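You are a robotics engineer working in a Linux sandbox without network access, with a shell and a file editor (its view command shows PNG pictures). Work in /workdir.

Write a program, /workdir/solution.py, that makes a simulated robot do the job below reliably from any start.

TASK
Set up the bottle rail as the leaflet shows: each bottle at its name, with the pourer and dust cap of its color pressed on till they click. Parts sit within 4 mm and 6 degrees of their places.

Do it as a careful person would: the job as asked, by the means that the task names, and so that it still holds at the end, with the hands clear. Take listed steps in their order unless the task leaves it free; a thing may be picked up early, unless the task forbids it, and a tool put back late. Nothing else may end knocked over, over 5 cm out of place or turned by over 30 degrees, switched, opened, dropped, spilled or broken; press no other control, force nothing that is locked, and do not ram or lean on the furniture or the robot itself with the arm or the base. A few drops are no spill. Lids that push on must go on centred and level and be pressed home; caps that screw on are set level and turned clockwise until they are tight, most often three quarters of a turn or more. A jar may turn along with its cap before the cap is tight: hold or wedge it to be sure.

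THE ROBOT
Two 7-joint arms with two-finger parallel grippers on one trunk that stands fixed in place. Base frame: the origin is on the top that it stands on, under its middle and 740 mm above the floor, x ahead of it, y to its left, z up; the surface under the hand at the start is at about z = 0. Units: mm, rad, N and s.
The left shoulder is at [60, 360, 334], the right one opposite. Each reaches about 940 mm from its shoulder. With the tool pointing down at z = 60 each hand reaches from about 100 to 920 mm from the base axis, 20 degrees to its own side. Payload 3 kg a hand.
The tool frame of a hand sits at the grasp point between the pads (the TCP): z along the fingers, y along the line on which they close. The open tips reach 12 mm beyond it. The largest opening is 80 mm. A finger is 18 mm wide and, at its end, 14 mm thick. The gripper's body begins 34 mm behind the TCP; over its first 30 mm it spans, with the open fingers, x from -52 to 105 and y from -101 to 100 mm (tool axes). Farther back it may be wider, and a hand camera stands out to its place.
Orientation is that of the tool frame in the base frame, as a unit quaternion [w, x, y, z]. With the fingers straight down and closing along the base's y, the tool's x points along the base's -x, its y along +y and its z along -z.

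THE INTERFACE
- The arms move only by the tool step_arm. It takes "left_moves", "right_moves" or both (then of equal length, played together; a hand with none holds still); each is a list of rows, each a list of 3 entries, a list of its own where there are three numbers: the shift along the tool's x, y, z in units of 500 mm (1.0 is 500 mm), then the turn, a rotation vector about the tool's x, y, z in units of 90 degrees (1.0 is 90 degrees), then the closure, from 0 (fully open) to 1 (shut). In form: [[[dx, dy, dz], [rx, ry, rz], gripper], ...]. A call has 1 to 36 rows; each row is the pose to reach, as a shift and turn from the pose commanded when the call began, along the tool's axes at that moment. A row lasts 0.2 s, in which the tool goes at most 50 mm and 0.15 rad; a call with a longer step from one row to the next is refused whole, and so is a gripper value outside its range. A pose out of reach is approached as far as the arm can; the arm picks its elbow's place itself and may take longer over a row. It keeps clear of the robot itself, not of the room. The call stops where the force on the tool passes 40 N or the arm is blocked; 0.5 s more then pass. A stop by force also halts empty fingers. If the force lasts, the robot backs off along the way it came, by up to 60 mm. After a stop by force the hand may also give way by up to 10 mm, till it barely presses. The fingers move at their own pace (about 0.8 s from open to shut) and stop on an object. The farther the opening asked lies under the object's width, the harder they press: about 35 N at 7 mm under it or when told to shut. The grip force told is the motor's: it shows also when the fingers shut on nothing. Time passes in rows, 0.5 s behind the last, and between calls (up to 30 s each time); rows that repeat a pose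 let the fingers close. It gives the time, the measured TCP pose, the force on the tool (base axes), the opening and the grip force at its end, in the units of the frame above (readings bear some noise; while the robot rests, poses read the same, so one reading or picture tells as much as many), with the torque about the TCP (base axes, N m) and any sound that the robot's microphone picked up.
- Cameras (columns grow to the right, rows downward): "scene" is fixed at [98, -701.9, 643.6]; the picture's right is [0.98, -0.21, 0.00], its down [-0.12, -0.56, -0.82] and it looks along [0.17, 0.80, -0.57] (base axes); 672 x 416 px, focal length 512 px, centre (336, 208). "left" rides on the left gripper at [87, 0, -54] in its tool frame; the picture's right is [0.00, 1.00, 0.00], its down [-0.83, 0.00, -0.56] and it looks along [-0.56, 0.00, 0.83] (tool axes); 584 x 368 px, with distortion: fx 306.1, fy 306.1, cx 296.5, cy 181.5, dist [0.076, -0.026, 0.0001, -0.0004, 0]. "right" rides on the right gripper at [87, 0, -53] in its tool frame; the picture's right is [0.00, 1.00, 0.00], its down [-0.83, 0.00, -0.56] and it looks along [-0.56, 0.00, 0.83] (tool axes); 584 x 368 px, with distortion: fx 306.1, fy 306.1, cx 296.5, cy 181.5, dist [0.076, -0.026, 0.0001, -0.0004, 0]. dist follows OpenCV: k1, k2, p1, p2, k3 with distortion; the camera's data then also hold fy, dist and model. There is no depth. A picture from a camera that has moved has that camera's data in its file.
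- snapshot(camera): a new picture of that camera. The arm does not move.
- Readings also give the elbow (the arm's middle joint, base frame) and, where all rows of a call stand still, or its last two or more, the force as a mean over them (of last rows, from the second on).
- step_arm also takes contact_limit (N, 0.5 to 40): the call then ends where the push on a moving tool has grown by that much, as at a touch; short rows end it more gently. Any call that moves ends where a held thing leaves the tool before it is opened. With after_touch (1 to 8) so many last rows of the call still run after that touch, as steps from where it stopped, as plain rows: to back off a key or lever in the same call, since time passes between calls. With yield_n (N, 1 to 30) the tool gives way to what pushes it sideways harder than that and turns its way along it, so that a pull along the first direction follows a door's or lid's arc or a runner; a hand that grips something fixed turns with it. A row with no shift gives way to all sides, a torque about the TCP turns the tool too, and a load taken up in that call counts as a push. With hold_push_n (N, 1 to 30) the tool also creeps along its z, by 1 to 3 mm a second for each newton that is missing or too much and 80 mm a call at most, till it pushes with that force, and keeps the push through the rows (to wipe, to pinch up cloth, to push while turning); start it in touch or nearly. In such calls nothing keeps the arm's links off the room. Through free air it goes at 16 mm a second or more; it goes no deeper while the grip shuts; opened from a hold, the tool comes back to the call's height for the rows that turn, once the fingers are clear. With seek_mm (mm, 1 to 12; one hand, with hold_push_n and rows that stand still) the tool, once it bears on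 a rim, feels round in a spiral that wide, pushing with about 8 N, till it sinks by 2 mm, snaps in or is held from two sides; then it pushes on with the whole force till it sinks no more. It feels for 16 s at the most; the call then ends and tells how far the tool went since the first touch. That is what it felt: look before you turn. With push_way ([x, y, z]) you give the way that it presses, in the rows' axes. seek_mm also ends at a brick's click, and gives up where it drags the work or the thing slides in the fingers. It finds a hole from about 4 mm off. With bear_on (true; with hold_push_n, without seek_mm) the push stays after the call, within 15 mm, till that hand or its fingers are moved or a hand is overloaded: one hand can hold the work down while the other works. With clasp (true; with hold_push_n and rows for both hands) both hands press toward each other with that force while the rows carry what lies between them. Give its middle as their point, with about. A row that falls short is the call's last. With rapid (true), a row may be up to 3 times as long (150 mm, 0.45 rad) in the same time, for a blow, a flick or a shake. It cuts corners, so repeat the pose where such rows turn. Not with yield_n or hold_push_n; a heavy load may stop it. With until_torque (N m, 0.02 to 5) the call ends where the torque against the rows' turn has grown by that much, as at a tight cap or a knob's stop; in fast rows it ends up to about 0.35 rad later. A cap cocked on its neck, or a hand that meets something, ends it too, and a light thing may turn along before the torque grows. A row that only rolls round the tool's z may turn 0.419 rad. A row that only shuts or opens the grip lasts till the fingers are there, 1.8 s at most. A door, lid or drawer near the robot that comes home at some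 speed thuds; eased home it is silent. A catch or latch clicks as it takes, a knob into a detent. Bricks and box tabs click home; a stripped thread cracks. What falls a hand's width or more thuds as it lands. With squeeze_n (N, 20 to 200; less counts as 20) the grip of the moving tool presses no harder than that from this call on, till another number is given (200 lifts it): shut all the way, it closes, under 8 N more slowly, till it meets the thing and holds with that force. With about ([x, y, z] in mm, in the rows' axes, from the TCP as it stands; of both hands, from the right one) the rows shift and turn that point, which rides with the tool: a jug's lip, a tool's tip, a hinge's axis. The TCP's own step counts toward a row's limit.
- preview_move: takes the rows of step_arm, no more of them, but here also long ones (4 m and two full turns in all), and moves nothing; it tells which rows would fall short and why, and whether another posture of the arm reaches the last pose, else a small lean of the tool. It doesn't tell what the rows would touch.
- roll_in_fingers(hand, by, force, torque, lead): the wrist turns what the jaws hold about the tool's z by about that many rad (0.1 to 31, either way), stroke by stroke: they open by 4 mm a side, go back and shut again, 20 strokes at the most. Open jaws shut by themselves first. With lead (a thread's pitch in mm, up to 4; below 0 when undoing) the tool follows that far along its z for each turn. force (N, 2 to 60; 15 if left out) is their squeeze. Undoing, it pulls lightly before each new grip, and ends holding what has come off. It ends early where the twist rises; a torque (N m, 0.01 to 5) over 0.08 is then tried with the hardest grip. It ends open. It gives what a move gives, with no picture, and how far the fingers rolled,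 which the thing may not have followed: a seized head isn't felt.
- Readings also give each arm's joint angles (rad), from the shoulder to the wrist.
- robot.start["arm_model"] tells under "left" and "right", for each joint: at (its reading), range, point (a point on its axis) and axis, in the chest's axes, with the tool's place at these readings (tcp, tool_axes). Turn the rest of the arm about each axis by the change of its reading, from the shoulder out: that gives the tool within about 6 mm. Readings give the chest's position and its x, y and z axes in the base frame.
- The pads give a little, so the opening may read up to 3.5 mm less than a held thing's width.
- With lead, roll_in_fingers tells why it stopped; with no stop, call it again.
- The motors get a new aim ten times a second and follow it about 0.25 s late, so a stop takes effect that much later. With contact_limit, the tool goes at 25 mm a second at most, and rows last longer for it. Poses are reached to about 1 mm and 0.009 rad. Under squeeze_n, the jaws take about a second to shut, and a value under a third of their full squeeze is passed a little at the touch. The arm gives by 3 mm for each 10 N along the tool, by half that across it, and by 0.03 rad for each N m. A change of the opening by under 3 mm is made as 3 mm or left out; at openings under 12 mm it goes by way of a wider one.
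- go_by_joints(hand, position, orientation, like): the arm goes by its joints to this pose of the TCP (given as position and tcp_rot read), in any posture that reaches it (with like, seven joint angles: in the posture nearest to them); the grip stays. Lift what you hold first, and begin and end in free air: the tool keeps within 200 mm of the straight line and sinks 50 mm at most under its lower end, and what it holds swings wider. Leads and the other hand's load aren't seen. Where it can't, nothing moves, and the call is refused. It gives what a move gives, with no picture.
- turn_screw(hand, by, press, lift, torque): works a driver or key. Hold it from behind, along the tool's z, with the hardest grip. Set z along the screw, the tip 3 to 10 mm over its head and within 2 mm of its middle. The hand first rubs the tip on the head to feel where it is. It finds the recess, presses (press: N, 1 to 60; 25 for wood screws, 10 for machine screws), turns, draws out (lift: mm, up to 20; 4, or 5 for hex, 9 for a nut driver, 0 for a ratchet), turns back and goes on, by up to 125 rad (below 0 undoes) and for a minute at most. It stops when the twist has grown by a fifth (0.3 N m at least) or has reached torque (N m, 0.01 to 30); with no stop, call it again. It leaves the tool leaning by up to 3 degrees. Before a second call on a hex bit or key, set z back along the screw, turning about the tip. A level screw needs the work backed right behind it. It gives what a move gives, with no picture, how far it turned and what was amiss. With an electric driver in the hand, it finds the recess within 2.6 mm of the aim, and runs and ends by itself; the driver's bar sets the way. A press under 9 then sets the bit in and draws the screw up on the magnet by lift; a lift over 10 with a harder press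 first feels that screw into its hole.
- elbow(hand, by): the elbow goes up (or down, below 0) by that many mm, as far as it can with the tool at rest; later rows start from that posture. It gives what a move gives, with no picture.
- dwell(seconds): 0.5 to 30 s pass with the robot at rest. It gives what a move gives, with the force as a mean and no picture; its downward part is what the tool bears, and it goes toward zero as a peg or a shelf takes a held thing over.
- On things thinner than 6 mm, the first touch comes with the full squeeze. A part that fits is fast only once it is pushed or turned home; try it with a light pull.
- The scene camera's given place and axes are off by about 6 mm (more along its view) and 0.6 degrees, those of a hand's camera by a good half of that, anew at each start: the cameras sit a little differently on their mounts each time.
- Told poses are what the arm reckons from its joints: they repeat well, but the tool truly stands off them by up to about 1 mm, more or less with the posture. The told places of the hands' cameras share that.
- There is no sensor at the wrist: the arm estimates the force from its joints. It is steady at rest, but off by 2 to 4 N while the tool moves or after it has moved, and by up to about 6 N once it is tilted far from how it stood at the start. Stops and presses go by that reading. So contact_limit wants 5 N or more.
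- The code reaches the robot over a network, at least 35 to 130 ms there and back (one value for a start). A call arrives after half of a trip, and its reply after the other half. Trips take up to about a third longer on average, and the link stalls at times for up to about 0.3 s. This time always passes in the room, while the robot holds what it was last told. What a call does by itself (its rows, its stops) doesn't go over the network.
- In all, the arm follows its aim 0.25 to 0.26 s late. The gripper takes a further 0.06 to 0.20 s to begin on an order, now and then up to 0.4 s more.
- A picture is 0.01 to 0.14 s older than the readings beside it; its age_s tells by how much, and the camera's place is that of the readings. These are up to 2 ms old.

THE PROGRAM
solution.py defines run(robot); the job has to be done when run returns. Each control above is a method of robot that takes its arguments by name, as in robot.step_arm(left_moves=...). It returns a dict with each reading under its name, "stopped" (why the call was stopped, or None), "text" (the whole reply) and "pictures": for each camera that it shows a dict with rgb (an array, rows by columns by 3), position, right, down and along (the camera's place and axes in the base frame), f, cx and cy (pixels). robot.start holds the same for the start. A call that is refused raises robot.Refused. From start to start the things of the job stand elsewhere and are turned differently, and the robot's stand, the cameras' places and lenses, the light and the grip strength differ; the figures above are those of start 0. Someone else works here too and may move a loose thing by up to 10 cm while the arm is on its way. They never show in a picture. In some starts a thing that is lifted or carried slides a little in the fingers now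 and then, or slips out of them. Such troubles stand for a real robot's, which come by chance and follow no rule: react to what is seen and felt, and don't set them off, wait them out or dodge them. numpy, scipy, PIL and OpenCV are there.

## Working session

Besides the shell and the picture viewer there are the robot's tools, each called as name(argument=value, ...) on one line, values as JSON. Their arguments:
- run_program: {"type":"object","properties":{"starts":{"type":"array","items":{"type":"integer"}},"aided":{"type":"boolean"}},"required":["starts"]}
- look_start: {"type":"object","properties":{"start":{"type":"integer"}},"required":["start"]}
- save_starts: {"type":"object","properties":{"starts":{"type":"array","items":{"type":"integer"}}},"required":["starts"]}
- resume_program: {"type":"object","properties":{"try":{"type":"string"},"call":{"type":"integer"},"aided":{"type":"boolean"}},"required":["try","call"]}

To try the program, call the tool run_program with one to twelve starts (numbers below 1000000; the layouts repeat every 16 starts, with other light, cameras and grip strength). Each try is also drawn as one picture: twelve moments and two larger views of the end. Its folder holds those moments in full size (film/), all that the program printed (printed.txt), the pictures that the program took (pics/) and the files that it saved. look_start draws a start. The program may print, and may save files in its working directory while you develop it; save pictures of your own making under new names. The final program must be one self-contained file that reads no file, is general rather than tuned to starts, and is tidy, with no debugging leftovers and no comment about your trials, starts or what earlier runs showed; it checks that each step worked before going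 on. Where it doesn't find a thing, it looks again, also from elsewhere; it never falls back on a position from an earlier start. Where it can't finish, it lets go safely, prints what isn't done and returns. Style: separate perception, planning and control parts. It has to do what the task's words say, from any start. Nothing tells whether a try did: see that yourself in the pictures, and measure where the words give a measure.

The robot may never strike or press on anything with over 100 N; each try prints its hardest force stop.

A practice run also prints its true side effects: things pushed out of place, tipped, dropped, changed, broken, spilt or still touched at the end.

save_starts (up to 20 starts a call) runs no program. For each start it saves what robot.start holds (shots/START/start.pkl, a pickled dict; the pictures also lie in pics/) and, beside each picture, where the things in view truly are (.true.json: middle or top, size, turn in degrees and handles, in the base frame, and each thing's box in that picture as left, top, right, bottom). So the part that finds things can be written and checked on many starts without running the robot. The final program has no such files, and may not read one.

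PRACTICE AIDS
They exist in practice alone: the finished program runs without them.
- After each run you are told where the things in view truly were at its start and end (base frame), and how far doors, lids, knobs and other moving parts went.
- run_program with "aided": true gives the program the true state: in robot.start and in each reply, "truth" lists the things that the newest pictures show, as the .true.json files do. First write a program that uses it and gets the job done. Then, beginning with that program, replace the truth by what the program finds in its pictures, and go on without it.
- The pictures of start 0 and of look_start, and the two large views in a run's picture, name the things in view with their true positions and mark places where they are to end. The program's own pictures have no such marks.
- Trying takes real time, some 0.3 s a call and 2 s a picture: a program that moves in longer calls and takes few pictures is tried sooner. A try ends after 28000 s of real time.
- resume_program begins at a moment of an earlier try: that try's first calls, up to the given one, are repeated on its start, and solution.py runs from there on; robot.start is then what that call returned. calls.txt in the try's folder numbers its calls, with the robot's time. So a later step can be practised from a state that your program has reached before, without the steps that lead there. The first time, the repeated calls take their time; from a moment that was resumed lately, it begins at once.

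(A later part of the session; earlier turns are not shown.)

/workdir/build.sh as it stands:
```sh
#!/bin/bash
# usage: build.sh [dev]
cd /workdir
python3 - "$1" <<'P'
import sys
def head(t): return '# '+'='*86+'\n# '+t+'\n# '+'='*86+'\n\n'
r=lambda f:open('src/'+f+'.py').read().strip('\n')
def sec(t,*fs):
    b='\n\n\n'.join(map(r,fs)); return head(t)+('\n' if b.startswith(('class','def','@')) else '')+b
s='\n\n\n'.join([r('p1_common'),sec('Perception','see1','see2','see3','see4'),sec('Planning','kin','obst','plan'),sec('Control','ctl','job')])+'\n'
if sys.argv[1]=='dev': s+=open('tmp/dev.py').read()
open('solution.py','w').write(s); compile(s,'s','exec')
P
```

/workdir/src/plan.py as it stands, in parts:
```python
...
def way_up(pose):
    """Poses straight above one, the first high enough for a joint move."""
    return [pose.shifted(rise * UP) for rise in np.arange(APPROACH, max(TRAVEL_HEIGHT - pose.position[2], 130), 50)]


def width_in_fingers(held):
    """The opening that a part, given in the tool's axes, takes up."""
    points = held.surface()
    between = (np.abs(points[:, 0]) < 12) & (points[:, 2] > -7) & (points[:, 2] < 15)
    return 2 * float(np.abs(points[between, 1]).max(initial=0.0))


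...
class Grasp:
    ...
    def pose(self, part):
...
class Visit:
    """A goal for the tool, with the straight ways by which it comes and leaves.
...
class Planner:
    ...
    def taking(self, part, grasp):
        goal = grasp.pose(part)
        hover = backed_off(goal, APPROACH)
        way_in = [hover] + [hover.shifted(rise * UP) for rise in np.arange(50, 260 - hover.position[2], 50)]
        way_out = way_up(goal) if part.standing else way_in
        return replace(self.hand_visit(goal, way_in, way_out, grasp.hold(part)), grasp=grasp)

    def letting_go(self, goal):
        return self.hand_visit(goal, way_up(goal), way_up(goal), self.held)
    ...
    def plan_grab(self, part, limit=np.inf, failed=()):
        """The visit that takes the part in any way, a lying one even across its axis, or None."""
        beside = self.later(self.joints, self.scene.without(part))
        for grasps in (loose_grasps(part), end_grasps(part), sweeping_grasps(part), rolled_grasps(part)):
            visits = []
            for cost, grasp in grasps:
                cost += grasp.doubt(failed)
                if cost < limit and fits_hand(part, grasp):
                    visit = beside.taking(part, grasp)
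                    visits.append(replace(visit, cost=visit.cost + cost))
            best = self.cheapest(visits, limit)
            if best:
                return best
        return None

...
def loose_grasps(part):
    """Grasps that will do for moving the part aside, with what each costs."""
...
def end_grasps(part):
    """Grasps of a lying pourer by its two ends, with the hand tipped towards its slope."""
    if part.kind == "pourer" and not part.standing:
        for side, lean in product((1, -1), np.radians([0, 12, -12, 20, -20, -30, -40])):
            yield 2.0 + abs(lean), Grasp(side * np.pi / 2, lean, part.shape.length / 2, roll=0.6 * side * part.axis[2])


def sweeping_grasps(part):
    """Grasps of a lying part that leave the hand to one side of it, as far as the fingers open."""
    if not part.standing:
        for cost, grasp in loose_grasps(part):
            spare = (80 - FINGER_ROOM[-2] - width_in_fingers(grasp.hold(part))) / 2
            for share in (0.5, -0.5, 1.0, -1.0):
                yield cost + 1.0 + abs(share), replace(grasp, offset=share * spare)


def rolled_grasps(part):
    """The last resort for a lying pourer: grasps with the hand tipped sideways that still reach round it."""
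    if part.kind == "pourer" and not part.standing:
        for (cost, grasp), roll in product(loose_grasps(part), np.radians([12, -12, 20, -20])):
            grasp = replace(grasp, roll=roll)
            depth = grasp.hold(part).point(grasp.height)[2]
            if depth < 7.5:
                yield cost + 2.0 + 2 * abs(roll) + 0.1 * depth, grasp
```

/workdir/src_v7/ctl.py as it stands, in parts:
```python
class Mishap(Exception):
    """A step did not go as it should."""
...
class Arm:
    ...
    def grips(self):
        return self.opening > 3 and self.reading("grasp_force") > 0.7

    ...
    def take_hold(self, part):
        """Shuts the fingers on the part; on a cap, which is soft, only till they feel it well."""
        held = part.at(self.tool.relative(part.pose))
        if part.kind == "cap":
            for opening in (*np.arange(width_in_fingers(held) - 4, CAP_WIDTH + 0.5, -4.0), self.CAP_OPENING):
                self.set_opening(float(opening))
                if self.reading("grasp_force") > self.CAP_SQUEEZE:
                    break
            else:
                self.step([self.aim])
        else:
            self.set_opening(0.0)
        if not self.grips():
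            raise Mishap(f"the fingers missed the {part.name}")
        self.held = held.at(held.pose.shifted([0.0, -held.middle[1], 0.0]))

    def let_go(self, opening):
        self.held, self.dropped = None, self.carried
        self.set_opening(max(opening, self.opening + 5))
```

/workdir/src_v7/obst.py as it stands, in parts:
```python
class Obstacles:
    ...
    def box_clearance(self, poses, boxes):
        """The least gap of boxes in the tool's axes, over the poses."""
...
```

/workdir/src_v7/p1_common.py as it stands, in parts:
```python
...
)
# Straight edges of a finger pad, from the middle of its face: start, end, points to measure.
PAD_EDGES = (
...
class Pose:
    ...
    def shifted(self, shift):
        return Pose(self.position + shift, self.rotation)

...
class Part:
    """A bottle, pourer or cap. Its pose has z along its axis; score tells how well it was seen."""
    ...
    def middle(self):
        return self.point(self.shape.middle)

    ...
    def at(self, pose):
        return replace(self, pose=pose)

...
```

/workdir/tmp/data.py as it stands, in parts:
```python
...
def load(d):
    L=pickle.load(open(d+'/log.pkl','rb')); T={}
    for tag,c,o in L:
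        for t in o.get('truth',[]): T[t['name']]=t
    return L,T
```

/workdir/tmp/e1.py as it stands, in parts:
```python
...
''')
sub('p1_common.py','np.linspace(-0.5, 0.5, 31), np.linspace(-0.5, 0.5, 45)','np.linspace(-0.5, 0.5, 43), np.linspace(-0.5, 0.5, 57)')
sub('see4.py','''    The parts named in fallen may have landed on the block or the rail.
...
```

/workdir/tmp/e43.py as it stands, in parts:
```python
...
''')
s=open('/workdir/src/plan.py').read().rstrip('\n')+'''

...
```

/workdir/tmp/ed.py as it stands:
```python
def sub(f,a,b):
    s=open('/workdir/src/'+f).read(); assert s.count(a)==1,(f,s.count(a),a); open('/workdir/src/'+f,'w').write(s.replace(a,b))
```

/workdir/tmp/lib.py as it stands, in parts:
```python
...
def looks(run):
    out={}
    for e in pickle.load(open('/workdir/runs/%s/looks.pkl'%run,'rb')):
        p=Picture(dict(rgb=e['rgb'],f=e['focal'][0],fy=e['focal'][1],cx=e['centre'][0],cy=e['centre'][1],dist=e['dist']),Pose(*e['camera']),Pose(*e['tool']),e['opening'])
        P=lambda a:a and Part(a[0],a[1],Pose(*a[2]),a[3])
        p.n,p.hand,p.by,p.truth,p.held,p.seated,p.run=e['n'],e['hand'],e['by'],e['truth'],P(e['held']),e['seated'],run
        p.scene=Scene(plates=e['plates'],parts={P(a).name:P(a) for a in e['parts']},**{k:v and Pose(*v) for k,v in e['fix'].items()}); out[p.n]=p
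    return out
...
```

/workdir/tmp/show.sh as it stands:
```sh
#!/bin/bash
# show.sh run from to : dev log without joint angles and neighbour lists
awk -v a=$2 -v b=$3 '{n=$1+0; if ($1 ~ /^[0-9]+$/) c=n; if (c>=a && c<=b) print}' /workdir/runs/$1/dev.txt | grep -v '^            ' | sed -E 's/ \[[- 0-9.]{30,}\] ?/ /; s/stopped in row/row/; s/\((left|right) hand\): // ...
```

run_program(starts=[1056,1057], aided=true)

```text
start 1056: the program ran to its end; ended at 729 s after 303 calls; force stops 0; side effects: none; picture: runs/040_start1056/film.png
truly, at the start (base frame, mm): bottle rail middle [338.0, 52.0, 25.0], turned 9.0 degrees; small light rum bottle middle [262.0, 373.0, 78.0], turned -64.0 degrees; small gold rum bottle middle [437.0, 215.0, 78.0], turned 160.0 degrees; small dark rum bottle middle [307.0, 266.0, 78.0], turned 65.0 degrees; small lime juice bottle middle [394.0, 327.0, 78.0], turned 7.0 degrees; blue pourer middle [355.0, -269.0, 42.0], turned -92.0 degrees; blue dust cap middle [173.0, -189.0, 8.0], turned 90.0 degrees; yellow pourer middle [389.0, -124.0, 19.0], turned 55.0 degrees; yellow dust cap middle [184.0, -77.0, 8.0], turned -135.0 degrees; red pourer middle [423.0, -279.0, 19.0], turned 128.0 degrees; red dust cap middle [278.0, -72.0, 8.0], turned 14.0 degrees; green pourer middle [356.0, -219.0, 42.0], turned -92.0 degrees; green dust cap middle [279.0, -166.0, 8.0], turned 125.0 degrees; leaflet middle [650.0, 43.0, 133.0], turned -85.0 degrees; drying block middle [356.0, -244.0, 14.0], turned -92.0 degrees
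truly, at the end (base frame, mm): bottle rail middle [338.0, 52.0, 25.0], turned 9.0 degrees; small light rum bottle middle [262.0, 373.0, 78.0], turned -64.0 degrees; small gold rum bottle middle [437.0, 215.0, 78.0], turned 160.0 degrees; small dark rum bottle middle [307.0, 266.0, 78.0], turned 65.0 degrees; small lime juice bottle middle [394.0, 327.0, 78.0], turned 7.0 degrees; blue pourer middle [355.0, -269.0, 42.0], turned -92.0 degrees; blue dust cap middle [475.0, -458.0, 8.0], turned 126.0 degrees; yellow pourer middle [581.0, -360.0, 14.0], turned 12.0 degrees; yellow dust cap middle [185.0, -59.0, 8.0], turned 177.0 degrees; red pourer middle [506.0, -265.0, 19.0], turned 19.0 degrees; red dust cap middle [276.0, -67.0, 8.0], turned -49.0 degrees; green pourer middle [356.0, -219.0, 42.0], turned -92.0 degrees; green dust cap middle [288.0, -168.0, 8.0], turned 176.0 degrees
Trying again: there is no better place for the red cap.
Trying again: there is no better place for the green cap.
Trying again: there is no better place for the yellow cap.
Trying again: there is no better place for the blue cap.
Trying again: there is no better place for the red cap.
Trying again: there is no better place for the green cap.
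Trying again: there is no better place for the yellow cap.
Trying again: there is no better place for the blue cap.
Trying again: the yellow pourer lies otherwise than planned.
Trying again: the red pourer lies otherwise than planned.

start 1057: the program ran to its end; ended at 646 s after 295 calls; force stops 0; side effects: sr block was pushed out of place; picture: runs/040_start1057/film.png
truly, at the start (base frame, mm): bottle rail middle [274.0, 55.0, 25.0], turned 164.0 degrees; small light rum bottle middle [287.0, 403.0, 78.0], turned 100.0 degrees; small gold rum bottle middle [495.0, 236.0, 78.0], turned -108.0 degrees; small dark rum bottle middle [333.0, 251.0, 78.0], turned -84.0 degrees; small lime juice bottle middle [417.0, 358.0, 78.0], turned -13.0 degrees; blue pourer middle [432.0, -265.0, 19.0], turned 65.0 degrees; blue dust cap middle [211.0, -247.0, 8.0], turned 104.0 degrees; yellow pourer middle [472.0, -58.0, 19.0], turned 2.0 degrees; yellow dust cap middle [214.0, -117.0, 8.0], turned -39.0 degrees; red pourer middle [487.0, -293.0, 19.0], turned 132.0 degrees; red dust cap middle [335.0, -98.0, 8.0], turned -161.0 degrees; green pourer middle [494.0, -157.0, 19.0], turned -20.0 degrees; green dust cap middle [311.0, -258.0, 16.0], turned -95.0 degrees; leaflet middle [656.0, 40.0, 133.0], turned -92.0 degrees; drying block middle [385.0, -250.0, 14.0], turned -90.0 degrees
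truly, at the end (base frame, mm): bottle rail middle [274.0, 55.0, 25.0], turned 164.0 degrees; small light rum bottle middle [287.0, 403.0, 78.0], turned 100.0 degrees; small gold rum bottle middle [495.0, 236.0, 78.0], turned -108.0 degrees; small dark rum bottle middle [333.0, 251.0, 78.0], turned -84.0 degrees; small lime juice bottle middle [417.0, 358.0, 78.0], turned -13.0 degrees; blue pourer middle [566.0, -369.0, 15.0], turned -29.0 degrees; blue dust cap middle [552.0, -252.0, 8.0], turned -136.0 degrees; yellow pourer middle [502.0, -87.0, 19.0], turned -112.0 degrees; yellow dust cap middle [215.0, -110.0, 8.0], turned -107.0 degrees; red pourer middle [614.0, -392.0, 15.0], turned 58.0 degrees; red dust cap middle [279.0, -434.0, 8.0], turned -21.0 degrees; green pourer middle [432.0, -452.0, 15.0], turned -85.0 degrees; green dust cap middle [311.0, -258.0, 16.0], turned -95.0 degrees
Trying again: the red cap has moved.
Trying again: there is no better place for the blue cap.
Trying again: there is no better place for the yellow cap.
Trying again: the yellow pourer slipped out of the fingers.
Trying again: the blue pourer slipped out of the fingers.
Trying again: there is no better place for the red cap.
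Trying again: there is no better place for the blue cap.
Trying again: there is no better place for the yellow cap.
```

```bash
cd /workdir; for r in 040_start1056 040_start1057; do echo "## $r"; grep -E "HACK|MISHAP|truth moved|STOP|thud|take_hold" runs/$r/dev.txt | sed -E 's/ \[[- 0-9.]{30,}\] ?/ /; s/stopped in row/row/; s/the force on the tool changed by as much as was asked.*/limit/' | cut -c1-150; done
```

```text
## 040_start1056
 26   57 HACK sweep red cap el -0.08 az 285 lean -20 h 16 setback 8 offset 18 open 80
 35   72 take_hold 0.95 err(depth,lat,z) [ 0.1  1.  -0.2] tilt 94/94 yaw 14/14
 47   86 MISHAP there is no better place for the red cap
 52  126 HACK sweep green cap el -0.07 az 345 lean -35 h 16 setback 8 offset 26 open 80
 57  136   (truth moved) red dust cap [278.0, -72.0, 8.0] -> [276.0, -67.0, 8.0] 93
 62  143 take_hold 0.93 err(depth,lat,z) [ 0.3 -0.6 -0.2] tilt 93/94 yaw 126/125
 78  164 MISHAP there is no better place for the green cap
 83  204 HACK sweep yellow cap el -0.04 az 60 lean 12 h 16 setback 0 offset -18 open 80
 93  221 take_hold 0.79 err(depth,lat,z) [ 1.2 -0.2 -0. ] tilt 92/94 yaw -136/-135
105  235 MISHAP there is no better place for the yellow cap
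112  281 HACK sweep blue cap el -0.05 az 225 lean -20 h 16 setback 0 offset 18 open 80
118  292   (truth moved) yellow dust cap [184.0, -77.0, 8.0] -> [183.0, -72.0, 8.0] 93
123  298 take_hold 0.89 err(depth,lat,z) [ 0.9  0.5 -0.1] tilt 94/94 yaw 89/90
134  313 MISHAP there is no better place for the blue cap
135  344 MISHAP a move was refused: it found no way there; nothing moved
135  344 MISHAP a move was refused: it found no way there; nothing moved
143  361 HACK sweep yellow pourer el 0.40 az 150 lean -20 h 38 setback 0 offset -15 open 80
148  370   (truth moved) blue dust cap [173.0, -189.0, 8.0] -> [469.0, -451.0, 8.0] 93
153  376 take_hold 0.87 err(depth,lat,z) [-0.3  0.1  0.4] tilt 66/70
160  393 HACK sweep red pourer el 0.37 az 0 lean -20 h 51 setback 0 offset 29 open 80
165  402   (truth moved) yellow pourer [389.0, -124.0, 19.0] -> [581.0, -360.0, 14.0] 92
170  408 take_hold 0.79 err(depth,lat,z) [ 0.5 -0.1 -0.1] tilt 67/70
177  425 HACK sweep red cap el -0.08 az 270 lean -20 h 16 setback 0 offset 19 open 80
182  433   (truth moved) red pourer [423.0, -279.0, 19.0] -> [506.0, -265.0, 19.0] 70
187  439 take_hold 0.95 err(depth,lat,z) [ 0.5 -0.  -0.3] tilt 94/93 yaw 32/-50
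200  454 MISHAP there is no better place for the red cap
205  495 HACK sweep green cap el -0.05 az 75 lean 0 h 16 setback 8 offset -18 open 80
216  512 take_hold 0.71 err(depth,lat,z) [-0.3  0.1 -0.5] tilt 93/93 yaw 110/-167
229  529 MISHAP there is no better place for the green cap
234  566 HACK sweep yellow cap el -0.08 az 45 lean -20 h 16 setback 8 offset -18 open 80
239  575   (truth moved) green dust cap [280.0, -168.0, 8.0] -> [288.0, -168.0, 8.0] 93
244  581 take_hold 0.83 err(depth,lat,z) [ 0.3 -0.8  0.1] tilt 95/93 yaw -142/-61
260  600 MISHAP there is no better place for the yellow cap
265  638 HACK sweep blue cap el -0.07 az 180 lean -20 h 16 setback 0 offset -14 open 64
271  649   (truth moved) yellow dust cap [183.0, -72.0, 8.0] -> [185.0, -59.0, 8.0] 93
276  654 take_hold 0.94 err(depth,lat,z) [-0.8 -0.2  0.1] tilt 93/93 yaw -132/-43
285  668 MISHAP there is no better place for the blue cap
290  707 HACK sweep yellow pourer el 0.40 az 345 lean 0 h 51 setback 0 offset -18 open 68
295  717   (truth moved) blue dust cap [469.0, -451.0, 8.0] -> [475.0, -458.0, 8.0] 93
295  717 MISHAP the yellow pourer lies otherwise than planned
295  717 HACK sweep red pourer el 0.39 az 15 lean 0 h 38 setback 0 offset 18 open 80
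300  725 MISHAP the red pourer lies otherwise than planned
## 040_start1057
 26   54 HACK sweep red cap el -0.07 az 240 lean 0 h 16 setback 8 offset 18 open 80
 33   63   (truth moved) red dust cap [335.0, -98.0, 8.0] -> [291.0, -162.0, 8.0] 93
 33   63 MISHAP the red cap has moved
 34   64 HACK sweep blue cap el -0.07 az 300 lean -35 h 16 setback 8 offset 18 open 80
 43   77 take_hold 0.95 err(depth,lat,z) [-0.3 -0.6 -0. ] tilt 94/94 yaw 104/104
 55   93 MISHAP there is no better place for the blue cap
 60  132 HACK sweep yellow cap el -0.08 az 60 lean -20 h 16 setback 0 offset 18 open 80
 65  142   (truth moved) blue dust cap [211.0, -247.0, 8.0] -> [207.0, -250.0, 8.0] 93
 70  147 take_hold 0.81 err(depth,lat,z) [-0.  -0.4  0.4] tilt 94/94 yaw -39/-39
 80  159 MISHAP there is no better place for the yellow cap
 85  199 HACK sweep red pourer el 0.37 az 345 lean -20 h 30 setback 0 offset 20 open 80
 95  214 take_hold 0.72 err(depth,lat,z) [ 0.5  0.3 -0.2] tilt 67/70
102  232 HACK sweep green pourer el 0.38 az 165 lean 0 h 38 setback 0 offset -18 open 80
107  240   (truth moved) red pourer [487.0, -293.0, 19.0] -> [592.0, -352.0, 19.0] 70
112  246 take_hold 0.92 err(depth,lat,z) [0.2 0.4 0.1] tilt 67/70
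119  270 HACK sweep yellow pourer el 0.39 az 165 lean 0 h 38 setback 0 offset -18 open 80
124  278   (truth moved) green pourer [494.0, -157.0, 19.0] -> [448.0, -466.0, 19.0] 70
129  284 take_hold 0.82 err(depth,lat,z) [-0.5 -0.4  0.9] tilt 68/70
131  287   st r 8  [464.3, -76.1, 119.9] F [-1.2, 1.2, 0.4] w 0.0 16.6  STOP row 5 (right hand): the held thing left the tool; the commanded pose is n
131  287 MISHAP the yellow pourer slipped out of the fingers
131  287 HACK sweep blue pourer el 0.40 az 0 lean 0 h 51 setback 0 offset 16 open 48
136  294   (truth moved) yellow pourer [472.0, -58.0, 19.0] -> [502.0, -87.0, 19.0] 70
141  300 take_hold 0.55 err(depth,lat,z) [0.7 0.  0.6] tilt 67/70
143  303   st r 8  [447.1, -280.6, 136.7] F [0.2, 0.4, -0.2] w 0.0 17.2  STOP row 5 (right hand): the held thing left the tool; the commanded pose is 
143  303 MISHAP the blue pourer slipped out of the fingers
143  303 HACK sweep red cap el -0.06 az 0 lean 12 h 16 setback 8 offset -27 open 80
149  317   (truth moved) blue pourer [432.0, -265.0, 19.0] -> [423.0, -272.0, 19.0] 70
154  323 take_hold 0.81 err(depth,lat,z) [ 1.3 -0.3 -0.6] tilt 93/93 yaw -161/-79
169  342   st r 1  [287.9, -134.5, 15.4] F [-0.6, -0.2, 2.2] w 13.3 3.7  STOP row 1 (right hand): the held thing left the tool; the commanded pose is 
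170  345 MISHAP there is no better place for the red cap
171  378 MISHAP a move was refused: it found no way there; nothing moved
172  380 MISHAP a move was refused: it found no way there; nothing moved
178  389 HACK sweep blue cap el -0.08 az 330 lean -35 h 16 setback 0 offset -20 open 80
184  400   (truth moved) red dust cap [291.0, -162.0, 8.0] -> [279.0, -434.0, 8.0] 93
189  406 take_hold 0.89 err(depth,lat,z) [-0.   0.3 -0.1] tilt 94/93 yaw 112/30
202  421 MISHAP there is no better place for the blue cap
207  456 HACK sweep yellow cap el -0.06 az 120 lean -20 h 16 setback 8 offset -18 open 80
212  465   (truth moved) blue dust cap [207.0, -250.0, 8.0] -> [552.0, -252.0, 8.0] 93
217  471 take_hold 0.91 err(depth,lat,z) [ 0.3 -0.2  0.3] tilt 93/93 yaw -36/-118
229  485 MISHAP there is no better place for the yellow cap
234  525 HACK sweep red pourer el 0.36 az 330 lean 0 h 38 setback 0 offset 15 open 80
240  535   (truth moved) yellow dust cap [214.0, -118.0, 8.0] -> [215.0, -110.0, 8.0] 93
245  541 take_hold 0.70 err(depth,lat,z) [ 0.6  0.5 -0.2] tilt 68/70
252  557 HACK sweep green pourer el 0.36 az 150 lean -20 h 30 setback 0 offset 19 open 80
257  567   (truth moved) red pourer [592.0, -352.0, 19.0] -> [611.0, -388.0, 14.0] 92
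262  572 take_hold 0.88 err(depth,lat,z) [ 0.4  0.5 -0.1] tilt 67/70
267  592   st r 6 8.0 [442.9, -450.2, 17.0] F [-2.0, -0.6, 1.6] w 30.4 22.5  STOP row 6 (right hand): limit
273  601   (truth moved) green pourer [448.0, -466.0, 19.0] -> [432.0, -452.0, 15.0] 92
276  604 HACK sweep blue pourer el 0.37 az 165 lean 0 h 51 setback 0 offset -18 open 80
285  619 take_hold 0.64 err(depth,lat,z) [-0.3 -1.2 -0.1] tilt 67/70
```

View /workdir/runs/040_start1057/film.png

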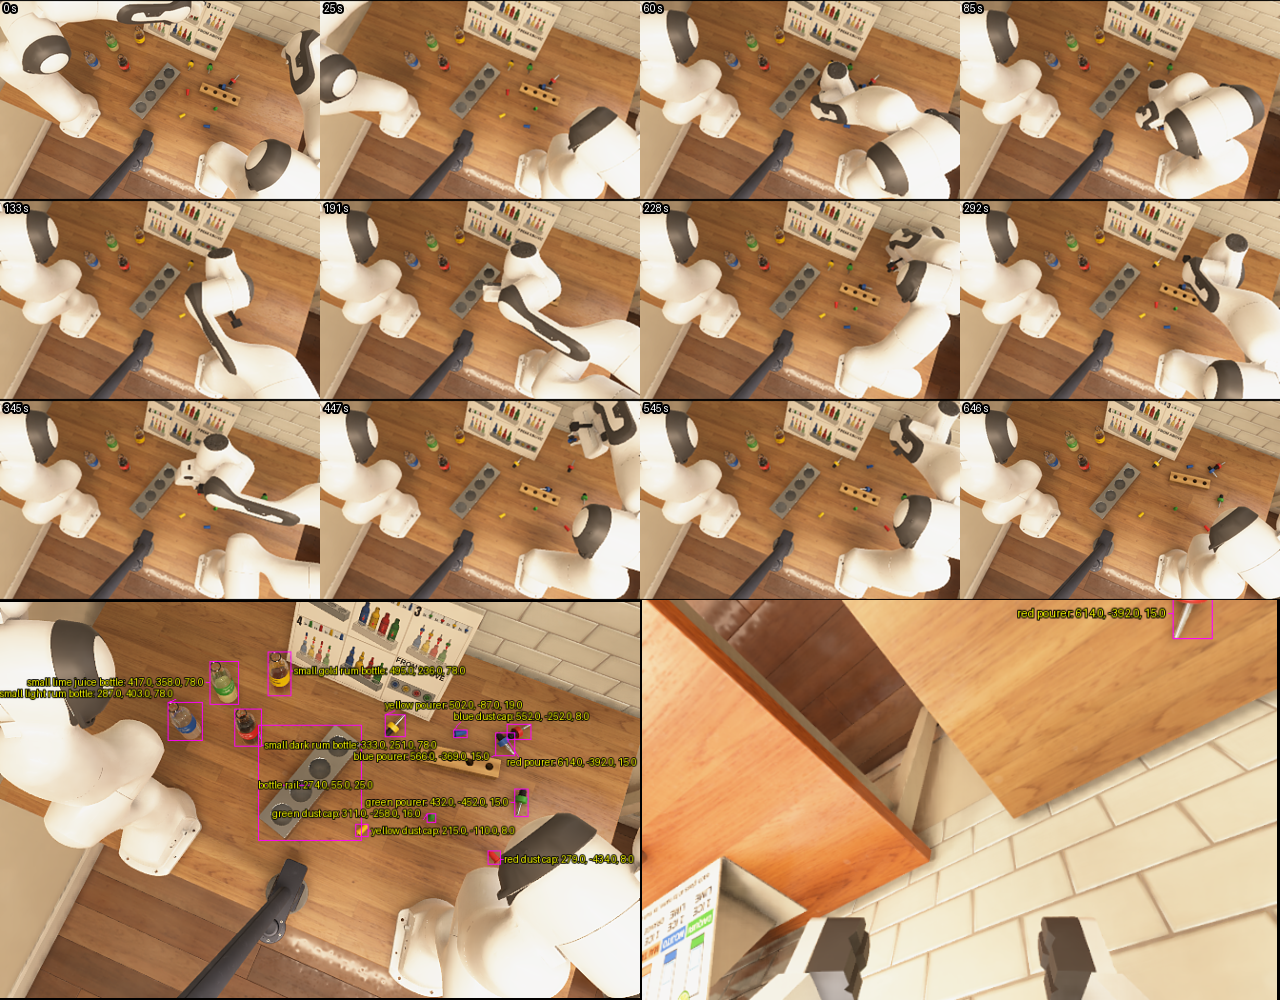

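```bash
cd /workdir; tmp/show.sh 040_start1057 276 303 150; tmp/show.sh 040_start1057 125 143 150;  tmp/show.sh 040_start1057 150 170 150
```

```text
276  604 find_parts 
276  604 HACK sweep blue pourer el 0.37 az 165 lean 0 h 51 setback 0 offset -18 open 80
277  610   gj r [ 397. -265.  220.] dq 2.71 dt 6.4 off 0.06 
278  612   st r 4  [397.8, -264.9, 119.4] F [-2.6, 0.9, 2.5] w 80.0 0.0 
280  613 find_parts 
281  615   st r 2  [398.2, -260.9, 63.0] F [-2.0, 0.5, 0.6] w 80.0 0.0 
284  617   st r 1  [398.0, -261.9, 55.0] F [-0.5, -0.4, -0.1] w 80.0 0.1 
285  619   st r 7 8.0 [398.1, -261.7, 24.9] F [-2.0, -0.3, -0.8] w 80.0 0.1 
285  619 take_hold 0.64 err(depth,lat,z) [-0.3 -1.2 -0.1] tilt 67/70
286  621   st r 1  [397.9, -261.6, 25.2] F [-2.4, -0.5, -0.3] w 48.1 21.7 
287  623   st r 8  [397.5, -262.5, 219.9] F [-1.4, 0.0, -2.9] w 48.1 22.1 
287  623 plan_move_aside [ 479. -307.   16.]
288  634   gj r [ 475. -286.  320.] dq 0.46 dt 10.9 off 0.02 
289  637   st r 10  [475.5, -286.2, 54.5] F [-1.5, 0.0, -1.1] w 48.1 21.7 
290  639   st r 7 8.0 [476.0, -286.5, 25.4] F [-2.4, 0.8, -0.1] w 48.1 21.9 
291  640   st r 1  [476.0, -286.5, 25.3] F [-2.0, 1.1, 0.6] w 53.1 0.1 
292  642   st r 10  [475.2, -286.7, 320.9] F [-1.3, 1.0, -0.7] w 53.1 0.2 
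293  646   gj r [ 522. -610.  389.] dq 1.58 dt 3.4 off 0.07 
293  646 real 1216 cpu 369
125  279   st r 2  [464.7, -75.3, 59.4] F [-0.5, 0.5, 0.2] w 79.8 0.2 
128  282   st r 1  [465.4, -76.2, 51.0] F [-1.5, 0.8, 1.0] w 79.8 0.1 
129  284   st r 7 8.0 [464.1, -76.2, 20.8] F [-1.7, -0.9, 2.3] w 79.8 0.0 
129  284 take_hold 0.82 err(depth,lat,z) [-0.5 -0.4  0.9] tilt 68/70
130  285   st r 1  [464.1, -76.2, 20.8] F [-1.6, -0.9, 2.3] w 7.2 22.1 
131  287   st r 8  [464.3, -76.1, 119.9] F [-1.2, 1.2, 0.4] w 0.0 16.6  STOP row 5 the held thing left the tool; the commanded pose is now the measure
131  287 MISHAP the yellow pourer slipped out of the fingers
131  287 HACK sweep blue pourer el 0.40 az 0 lean 0 h 51 setback 0 offset 16 open 48
132  290   gj r [ 448. -279.  221.] dq 0.91 dt 3.7 off 0.03 
133  292   st r 1  [448.2, -278.9, 220.6] F [-0.3, 1.7, 0.5] w 48.7 0.1 
134  293   st r 4  [448.4, -279.2, 120.8] F [-0.4, -1.1, 3.2] w 48.7 0.0 
136  294   (truth moved) yellow pourer [472.0, -58.0, 19.0] -> [502.0, -87.0, 19.0] 70
136  294 find_parts 
137  296   st r 2  [447.9, -279.9, 64.8] F [-1.0, -0.3, 0.8] w 48.7 0.1 
140  298   st r 1  [448.0, -280.5, 55.9] F [-1.2, 1.2, 0.9] w 48.7 0.0 
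141  300   st r 7 8.0 [447.6, -280.3, 26.6] F [-1.3, 1.0, 0.9] w 48.7 0.0 
141  300 take_hold 0.55 err(depth,lat,z) [0.7 0.  0.6] tilt 67/70
142  302   st r 1  [447.7, -280.3, 26.1] F [-0.5, 0.8, 0.1] w 6.7 21.6 
143  303   st r 8  [447.1, -280.6, 136.7] F [0.2, 0.4, -0.2] w 0.0 17.2  STOP row 5 the held thing left the tool; the commanded pose is now the measur
143  303 MISHAP the blue pourer slipped out of the fingers
143  303 HACK sweep red cap el -0.06 az 0 lean 12 h 16 setback 8 offset -27 open 80
150  319   st r 2  [296.3, -131.5, 52.6] F [0.6, 0.7, 0.7] w 79.8 0.1 
153  321   st r 1  [293.9, -132.4, 44.9] F [0.3, 0.7, 0.0] w 79.8 0.0 
154  323   st r 6 8.0 [288.7, -134.0, 15.8] F [-0.4, 1.3, 2.0] w 79.8 0.0 
154  323 take_hold 0.81 err(depth,lat,z) [ 1.3 -0.3 -0.6] tilt 93/93 yaw -161/-79
155  324   st r 1  [288.7, -134.0, 15.8] F [-0.5, 1.2, 2.0] w 67.6 0.0 
156  326   st r 1  [288.7, -134.0, 15.8] F [-0.4, 1.3, 1.9] w 63.8 0.1 
157  327   st r 1  [288.7, -134.0, 15.8] F [-0.4, 1.2, 1.9] w 59.7 0.1 
158  328   st r 1  [288.7, -134.0, 15.7] F [-0.4, 1.3, 2.0] w 55.7 0.0 
159  330   st r 1  [288.7, -134.0, 15.7] F [-0.4, 1.3, 2.0] w 51.6 0.0 
160  331   st r 1  [288.7, -134.0, 15.7] F [-0.4, 1.2, 1.8] w 47.6 0.0 
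161  332   st r 1  [288.7, -134.0, 15.6] F [-0.3, 1.3, 1.8] w 43.8 0.1 
162  334   st r 1  [287.8, -134.4, 15.6] F [-0.3, -0.1, 1.7] w 39.7 0.0 
163  335   st r 1  [287.8, -134.4, 15.5] F [-0.3, -0.2, 1.7] w 35.7 0.1 
164  336   st r 1  [287.8, -134.4, 15.5] F [-0.3, -0.2, 1.8] w 31.6 0.1 
165  337   st r 1  [287.8, -134.4, 15.4] F [-0.5, -0.2, 2.0] w 27.8 0.1 
166  338   st r 1  [287.8, -134.4, 15.4] F [-0.6, -0.1, 2.0] w 23.8 0.0 
167  340   st r 1  [287.8, -134.4, 15.4] F [-0.6, -0.1, 2.0] w 19.7 0.1 
168  341   st r 1  [287.8, -134.4, 15.4] F [-0.7, -0.1, 2.1] w 16.2 1.3 
169  342   st r 1  [287.9, -134.5, 15.4] F [-0.6, -0.2, 2.2] w 13.3 3.7  STOP row 1 the held thing left the tool; the commanded pose is now the measur
170  345   st r 10  [306.4, -128.0, 258.3] F [-0.9, -0.6, -0.9] w 13.0 4.0 
170  345 plan_move_aside None
170  345 MISHAP there is no better place for the red cap
```

```bash
cd /workdir/tmp; cat > t_width.py <<'E'
from lib import *
import glob
from collections import defaultdict
D=defaultdict(list)
for f in sorted(glob.glob('/workdir/runs/03[678]_*/looks.pkl')):
    last=None
    for e in pickle.load(open(f,'rb')):
        a=e['held']
        if a and a[:2]!=last:
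            h=Part(a[0],a[1],Pose(*a[2])); D[h.kind].append(e['opening']-width_in_fingers(h))
        last=a and a[:2]
for k,v in D.items(): print(k,len(v),np.percentile(v,[0,5,50,95,100]).round(1))
E
python3 t_width.py
```

```text
bottle 97 [-2.3 -2.  -1.4 -1.  -0.9]
pourer 95 [-1.9 -1.7 -1.4 -0.7 -0.4]
cap 96 [-7.2 -6.9 -5.3 -2.1 -1.8]
```

```bash
cd /workdir/tmp; python3 - <<'E'
from ed import sub
sub('plan.py','''(loose_grasps(part), end_grasps(part), sweeping_grasps(part), rolled_grasps(part)):''','''(loose_grasps(part), end_grasps(part), rolled_grasps(part), sweeping_grasps(part)):''')
s=open('/workdir/src/plan.py').read()
a=s.index('def sweeping_grasps'); b=s.index('def rolled_grasps')
sw=s[a:b]; s=s[:a]+s[b:].rstrip('\n')+'\n\n\n'+sw.rstrip('\n')+'\n'
open('/workdir/src/plan.py','w').write(s)
sub('plan.py','"""The last resort for a lying pourer: grasps with the hand tipped sideways that still reach round it."""','"""Grasps of a lying pourer with the hand tipped sideways, that still reach round it."""')
sub('plan.py','"""Grasps of a lying part that leave the hand to one side of it, as far as the fingers open."""','"""The last resort for a lying part: grasps with the hand as far to one side as the fingers allow."""')
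sub('plan.py','''        way_out = way_up(goal) if part.standing else way_in
''','''        way_out = way_up(goal) if part.standing else way_in
        if grasp.offset and self.obstacles.box_clearance([goal], [BETWEEN_FINGERS]) < 2:
            return Visit(goal, way_in, way_out, np.inf)
''')
sub('p1_common.py','''# Straight edges of a finger pad''','''BETWEEN_FINGERS = ((-9, -40, -6), (9, 40, 12))
# Straight edges of a finger pad''')
sub('ctl.py','''        if not self.grips():
            raise Mishap(f"the fingers missed the {part.name}")
        self.held = held.at(held.pose.shifted([0.0, -held.middle[1], 0.0]))
''','''        held = held.at(held.pose.shifted([0.0, -held.middle[1], 0.0]))
        if not self.grips():
            raise Mishap(f"the fingers missed the {part.name}")
        if self.opening > width_in_fingers(held) + 12:
            raise Mishap(f"the fingers shut on something wider than the {part.name}")
        self.held = held
''')
E
diff -r ../src_v7 ../src; export OMP_NUM_THREADS=1 OPENBLAS_NUM_THREADS=1; time python3 t_80.py
```

```text
diff -r ../src_v7/ctl.py ../src/ctl.py
209a210
>         held = held.at(held.pose.shifted([0.0, -held.middle[1], 0.0]))
212c213,215
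<         self.held = held.at(held.pose.shifted([0.0, -held.middle[1], 0.0]))
---
>         if self.opening > width_in_fingers(held) + 12:
>             raise Mishap(f"the fingers shut on something wider than the {part.name}")
>         self.held = held
diff -r ../src_v7/p1_common.py ../src/p1_common.py
50a51
> BETWEEN_FINGERS = ((-9, -40, -6), (9, 40, 12))
diff -r ../src_v7/plan.py ../src/plan.py
72a73
>     With an offset, the hand stands that far to the side, and one finger sweeps the part in as they shut.
78a80
>     offset: float = 0.0
83a86
>         position = position + self.offset * rotation[:, 1]
277a281,282
>         if grasp.offset and self.obstacles.box_clearance([goal], [BETWEEN_FINGERS]) < 2:
>             return Visit(goal, way_in, way_out, np.inf)
317c322
<         for grasps in (loose_grasps(part), end_grasps(part), rolled_grasps(part)):
---
>         for grasps in (loose_grasps(part), end_grasps(part), rolled_grasps(part), sweeping_grasps(part)):
429c434
<     """The last resort for a lying pourer: grasps with the hand tipped sideways that still reach round it."""
---
>     """Grasps of a lying pourer with the hand tipped sideways, that still reach round it."""
435a441,449
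> 
> 
> def sweeping_grasps(part):
>     """The last resort for a lying part: grasps with the hand as far to one side as the fingers allow."""
>     if not part.standing:
>         for cost, grasp in loose_grasps(part):
>             spare = (80 - FINGER_ROOM[-2] - width_in_fingers(grasp.hold(part))) / 2
>             for share in (0.5, -0.5, 1.0, -1.0):
>                 yield cost + 1.0 + abs(share), replace(grasp, offset=share * spare)
0 left hand-ok 17 -> (np.float64(7.0), 30, 12, -10, 72) 25s| right hand-ok 17 -> (np.float64(5.1), 45, 0, 9, 66) 21s| [(30, 12), (30, 20), (45, 0), (45, 12), (165, -20), (180, -20), (180, 12)]
45 left hand-ok 15 -> None 21s| right hand-ok 15 -> (np.float64(3.3), 45, 0, 14, 64) 15s| [(30, 12), (30, 20), (45, 0), (45, 12), (60, 12), (165, -20)]
90 left hand-ok 14 -> None 15s| right hand-ok 14 -> (np.float64(5.1), 45, 0, 9, 74) 16s| [(30, 12), (30, 20), (45, 0), (45, 12), (165, -20)]
135 left hand-ok 15 -> None 15s| right hand-ok 15 -> (np.float64(4.9), 45, 0, 10, 72) 15s| [(30, 12), (30, 20), (45, 0), (45, 12), (165, -20)]
real	2m14.836s
user	3m59.424s
sys	0m15.616s
```

```bash
cd /workdir; grep -l "slipped" runs/*/printed.txt | wc -l; grep "slipped" runs/*/printed.txt | sed 's/runs.//; s/.printed.txt//' | grep -E "^0(2[0-9]|3[0-9])" | cut -c1-110; echo; for f in runs/0[23]*/dev.txt; do grep -B1 -H "MISHAP the .* bottle slipped" $f | sed -E 's/ \[[- 0-9.]{30,}\] ?/ /' | cut -c1-190; done
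```

```text
25
022_start53:Trying again: the red pourer slipped out of the fingers.
022_start53:Trying again: the yellow cap slipped out of the fingers.
022_start55:Trying again: the yellow bottle slipped out of the fingers.
024_start63:Trying again: the blue cap slipped out of the fingers.
025_start72:Trying again: the green cap slipped out of the fingers.
025_start72:Trying again: the yellow cap slipped out of the fingers.
027_start67:Trying again: the blue cap slipped out of the fingers.
028_start76:Trying again: the red cap slipped out of the fingers.
028_start76:Trying again: the yellow cap slipped out of the fingers.
031_start1002:Trying again: the red cap slipped out of the fingers.
031_start1002:Trying again: the blue cap slipped out of the fingers.
031_start1003:Trying again: the yellow bottle slipped out of the fingers.
031_start1004:Trying again: the yellow cap slipped out of the fingers.
031_start1004:Trying again: the blue cap slipped out of the fingers.
031_start1005:Trying again: the green cap slipped out of the fingers.
031_start1005:Trying again: the yellow cap slipped out of the fingers.
031_start1005:Trying again: the blue cap slipped out of the fingers.
031_start1006:Trying again: the yellow cap slipped out of the fingers.
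031_start1007:Trying again: the green bottle slipped out of the fingers.
031_start1007:Trying again: the blue bottle slipped out of the fingers.
031_start1007:Trying again: the green cap slipped out of the fingers.
036_start1012:Trying again: the green bottle slipped out of the fingers.
036_start1015:Trying again: the yellow pourer slipped out of the fingers.
038_start1040:Trying again: the red bottle slipped out of the fingers.
038_start1040:Trying again: the red bottle slipped out of the fingers.
038_start1041:Trying again: the blue cap slipped out of the fingers.
038_start1042:Trying again: the blue cap slipped out of the fingers.
038_start1047:Trying again: the blue cap slipped out of the fingers.
038_start1047:Trying again: the blue cap slipped out of the fingers.
038_start1053:Trying again: the red cap slipped out of the fingers.
038_start1054:Trying again: the yellow bottle slipped out of the fingers.
038_start1055:Trying again: the red bottle slipped out of the fingers.
039_start78:Trying again: the green bottle slipped out of the fingers.

runs/022_start55/dev.txt-130  235   st l 8  [563.4, 287.2, 235.9] F [0.2, 1.0, -0.3] w 0.0 25.5  STOP stopped in row 4 (left hand): the held thing left the tool; the commanded pose is now th
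runs/022_start55/dev.txt:130  235 MISHAP the yellow bottle slipped out of the fingers
runs/031_start1003/dev.txt- 68  119   st r 8  [467.0, 442.3, 254.9] F [-1.9, 1.6, 2.4] w 0.0 29.2  STOP stopped in row 5 (right hand): the held thing left the tool; the commanded pose is now
runs/031_start1003/dev.txt: 68  119 MISHAP the yellow bottle slipped out of the fingers
runs/031_start1007/dev.txt- 99  198   st l 8  [430.2, 501.2, 222.7] F [-0.3, 0.0, -0.6] w 0.0 28.4  STOP stopped in row 4 (left hand): the held thing left the tool; the commanded pose is now
runs/031_start1007/dev.txt: 99  198 MISHAP the green bottle slipped out of the fingers
--
runs/031_start1007/dev.txt-143  279   st l 8  [346.6, 551.2, 224.2] F [-1.1, 0.0, -0.3] w 0.0 30.4  STOP stopped in row 4 (left hand): the held thing left the tool; the commanded pose is now
runs/031_start1007/dev.txt:143  279 MISHAP the blue bottle slipped out of the fingers
runs/036_start1012/dev.txt- 66  129   st r 8  [463.8, 401.4, 231.4] F [0.2, -0.7, 0.2] w 0.0 23.2  STOP stopped in row 4 (right hand): the held thing left the tool; the commanded pose is now
runs/036_start1012/dev.txt: 66  129 MISHAP the green bottle slipped out of the fingers
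runs/038_start1040/dev.txt- 65  116   st r 8  [306.9, 266.9, 228.9] F [-1.4, -1.5, -0.7] w 0.0 16.5  STOP stopped in row 4 (right hand): the held thing left the tool; the commanded pose is n
runs/038_start1040/dev.txt: 65  116 MISHAP the red bottle slipped out of the fingers
--
runs/038_start1040/dev.txt-139  290   st l 8  [305.5, 268.4, 230.9] F [-1.9, -1.4, -3.8] w 0.0 17.5  STOP stopped in row 4 (left hand): the held thing left the tool; the commanded pose is no
runs/038_start1040/dev.txt:139  290 MISHAP the red bottle slipped out of the fingers
runs/038_start1054/dev.txt- 38   68   st l 8  [482.6, 454.1, 229.3] F [1.5, -0.6, -1.3] w 0.0 19.6  STOP stopped in row 4 (left hand): the held thing left the tool; the commanded pose is now
runs/038_start1054/dev.txt: 38   68 MISHAP the yellow bottle slipped out of the fingers
runs/038_start1055/dev.txt- 68  128   st r 8  [305.1, 330.3, 229.7] F [-0.8, 0.3, 1.8] w 0.0 25.8  STOP stopped in row 4 (right hand): the held thing left the tool; the commanded pose is now
runs/038_start1055/dev.txt: 68  128 MISHAP the red bottle slipped out of the fingers
```

```bash
cd /workdir; ./build.sh dev
```

```text
(no output)
```

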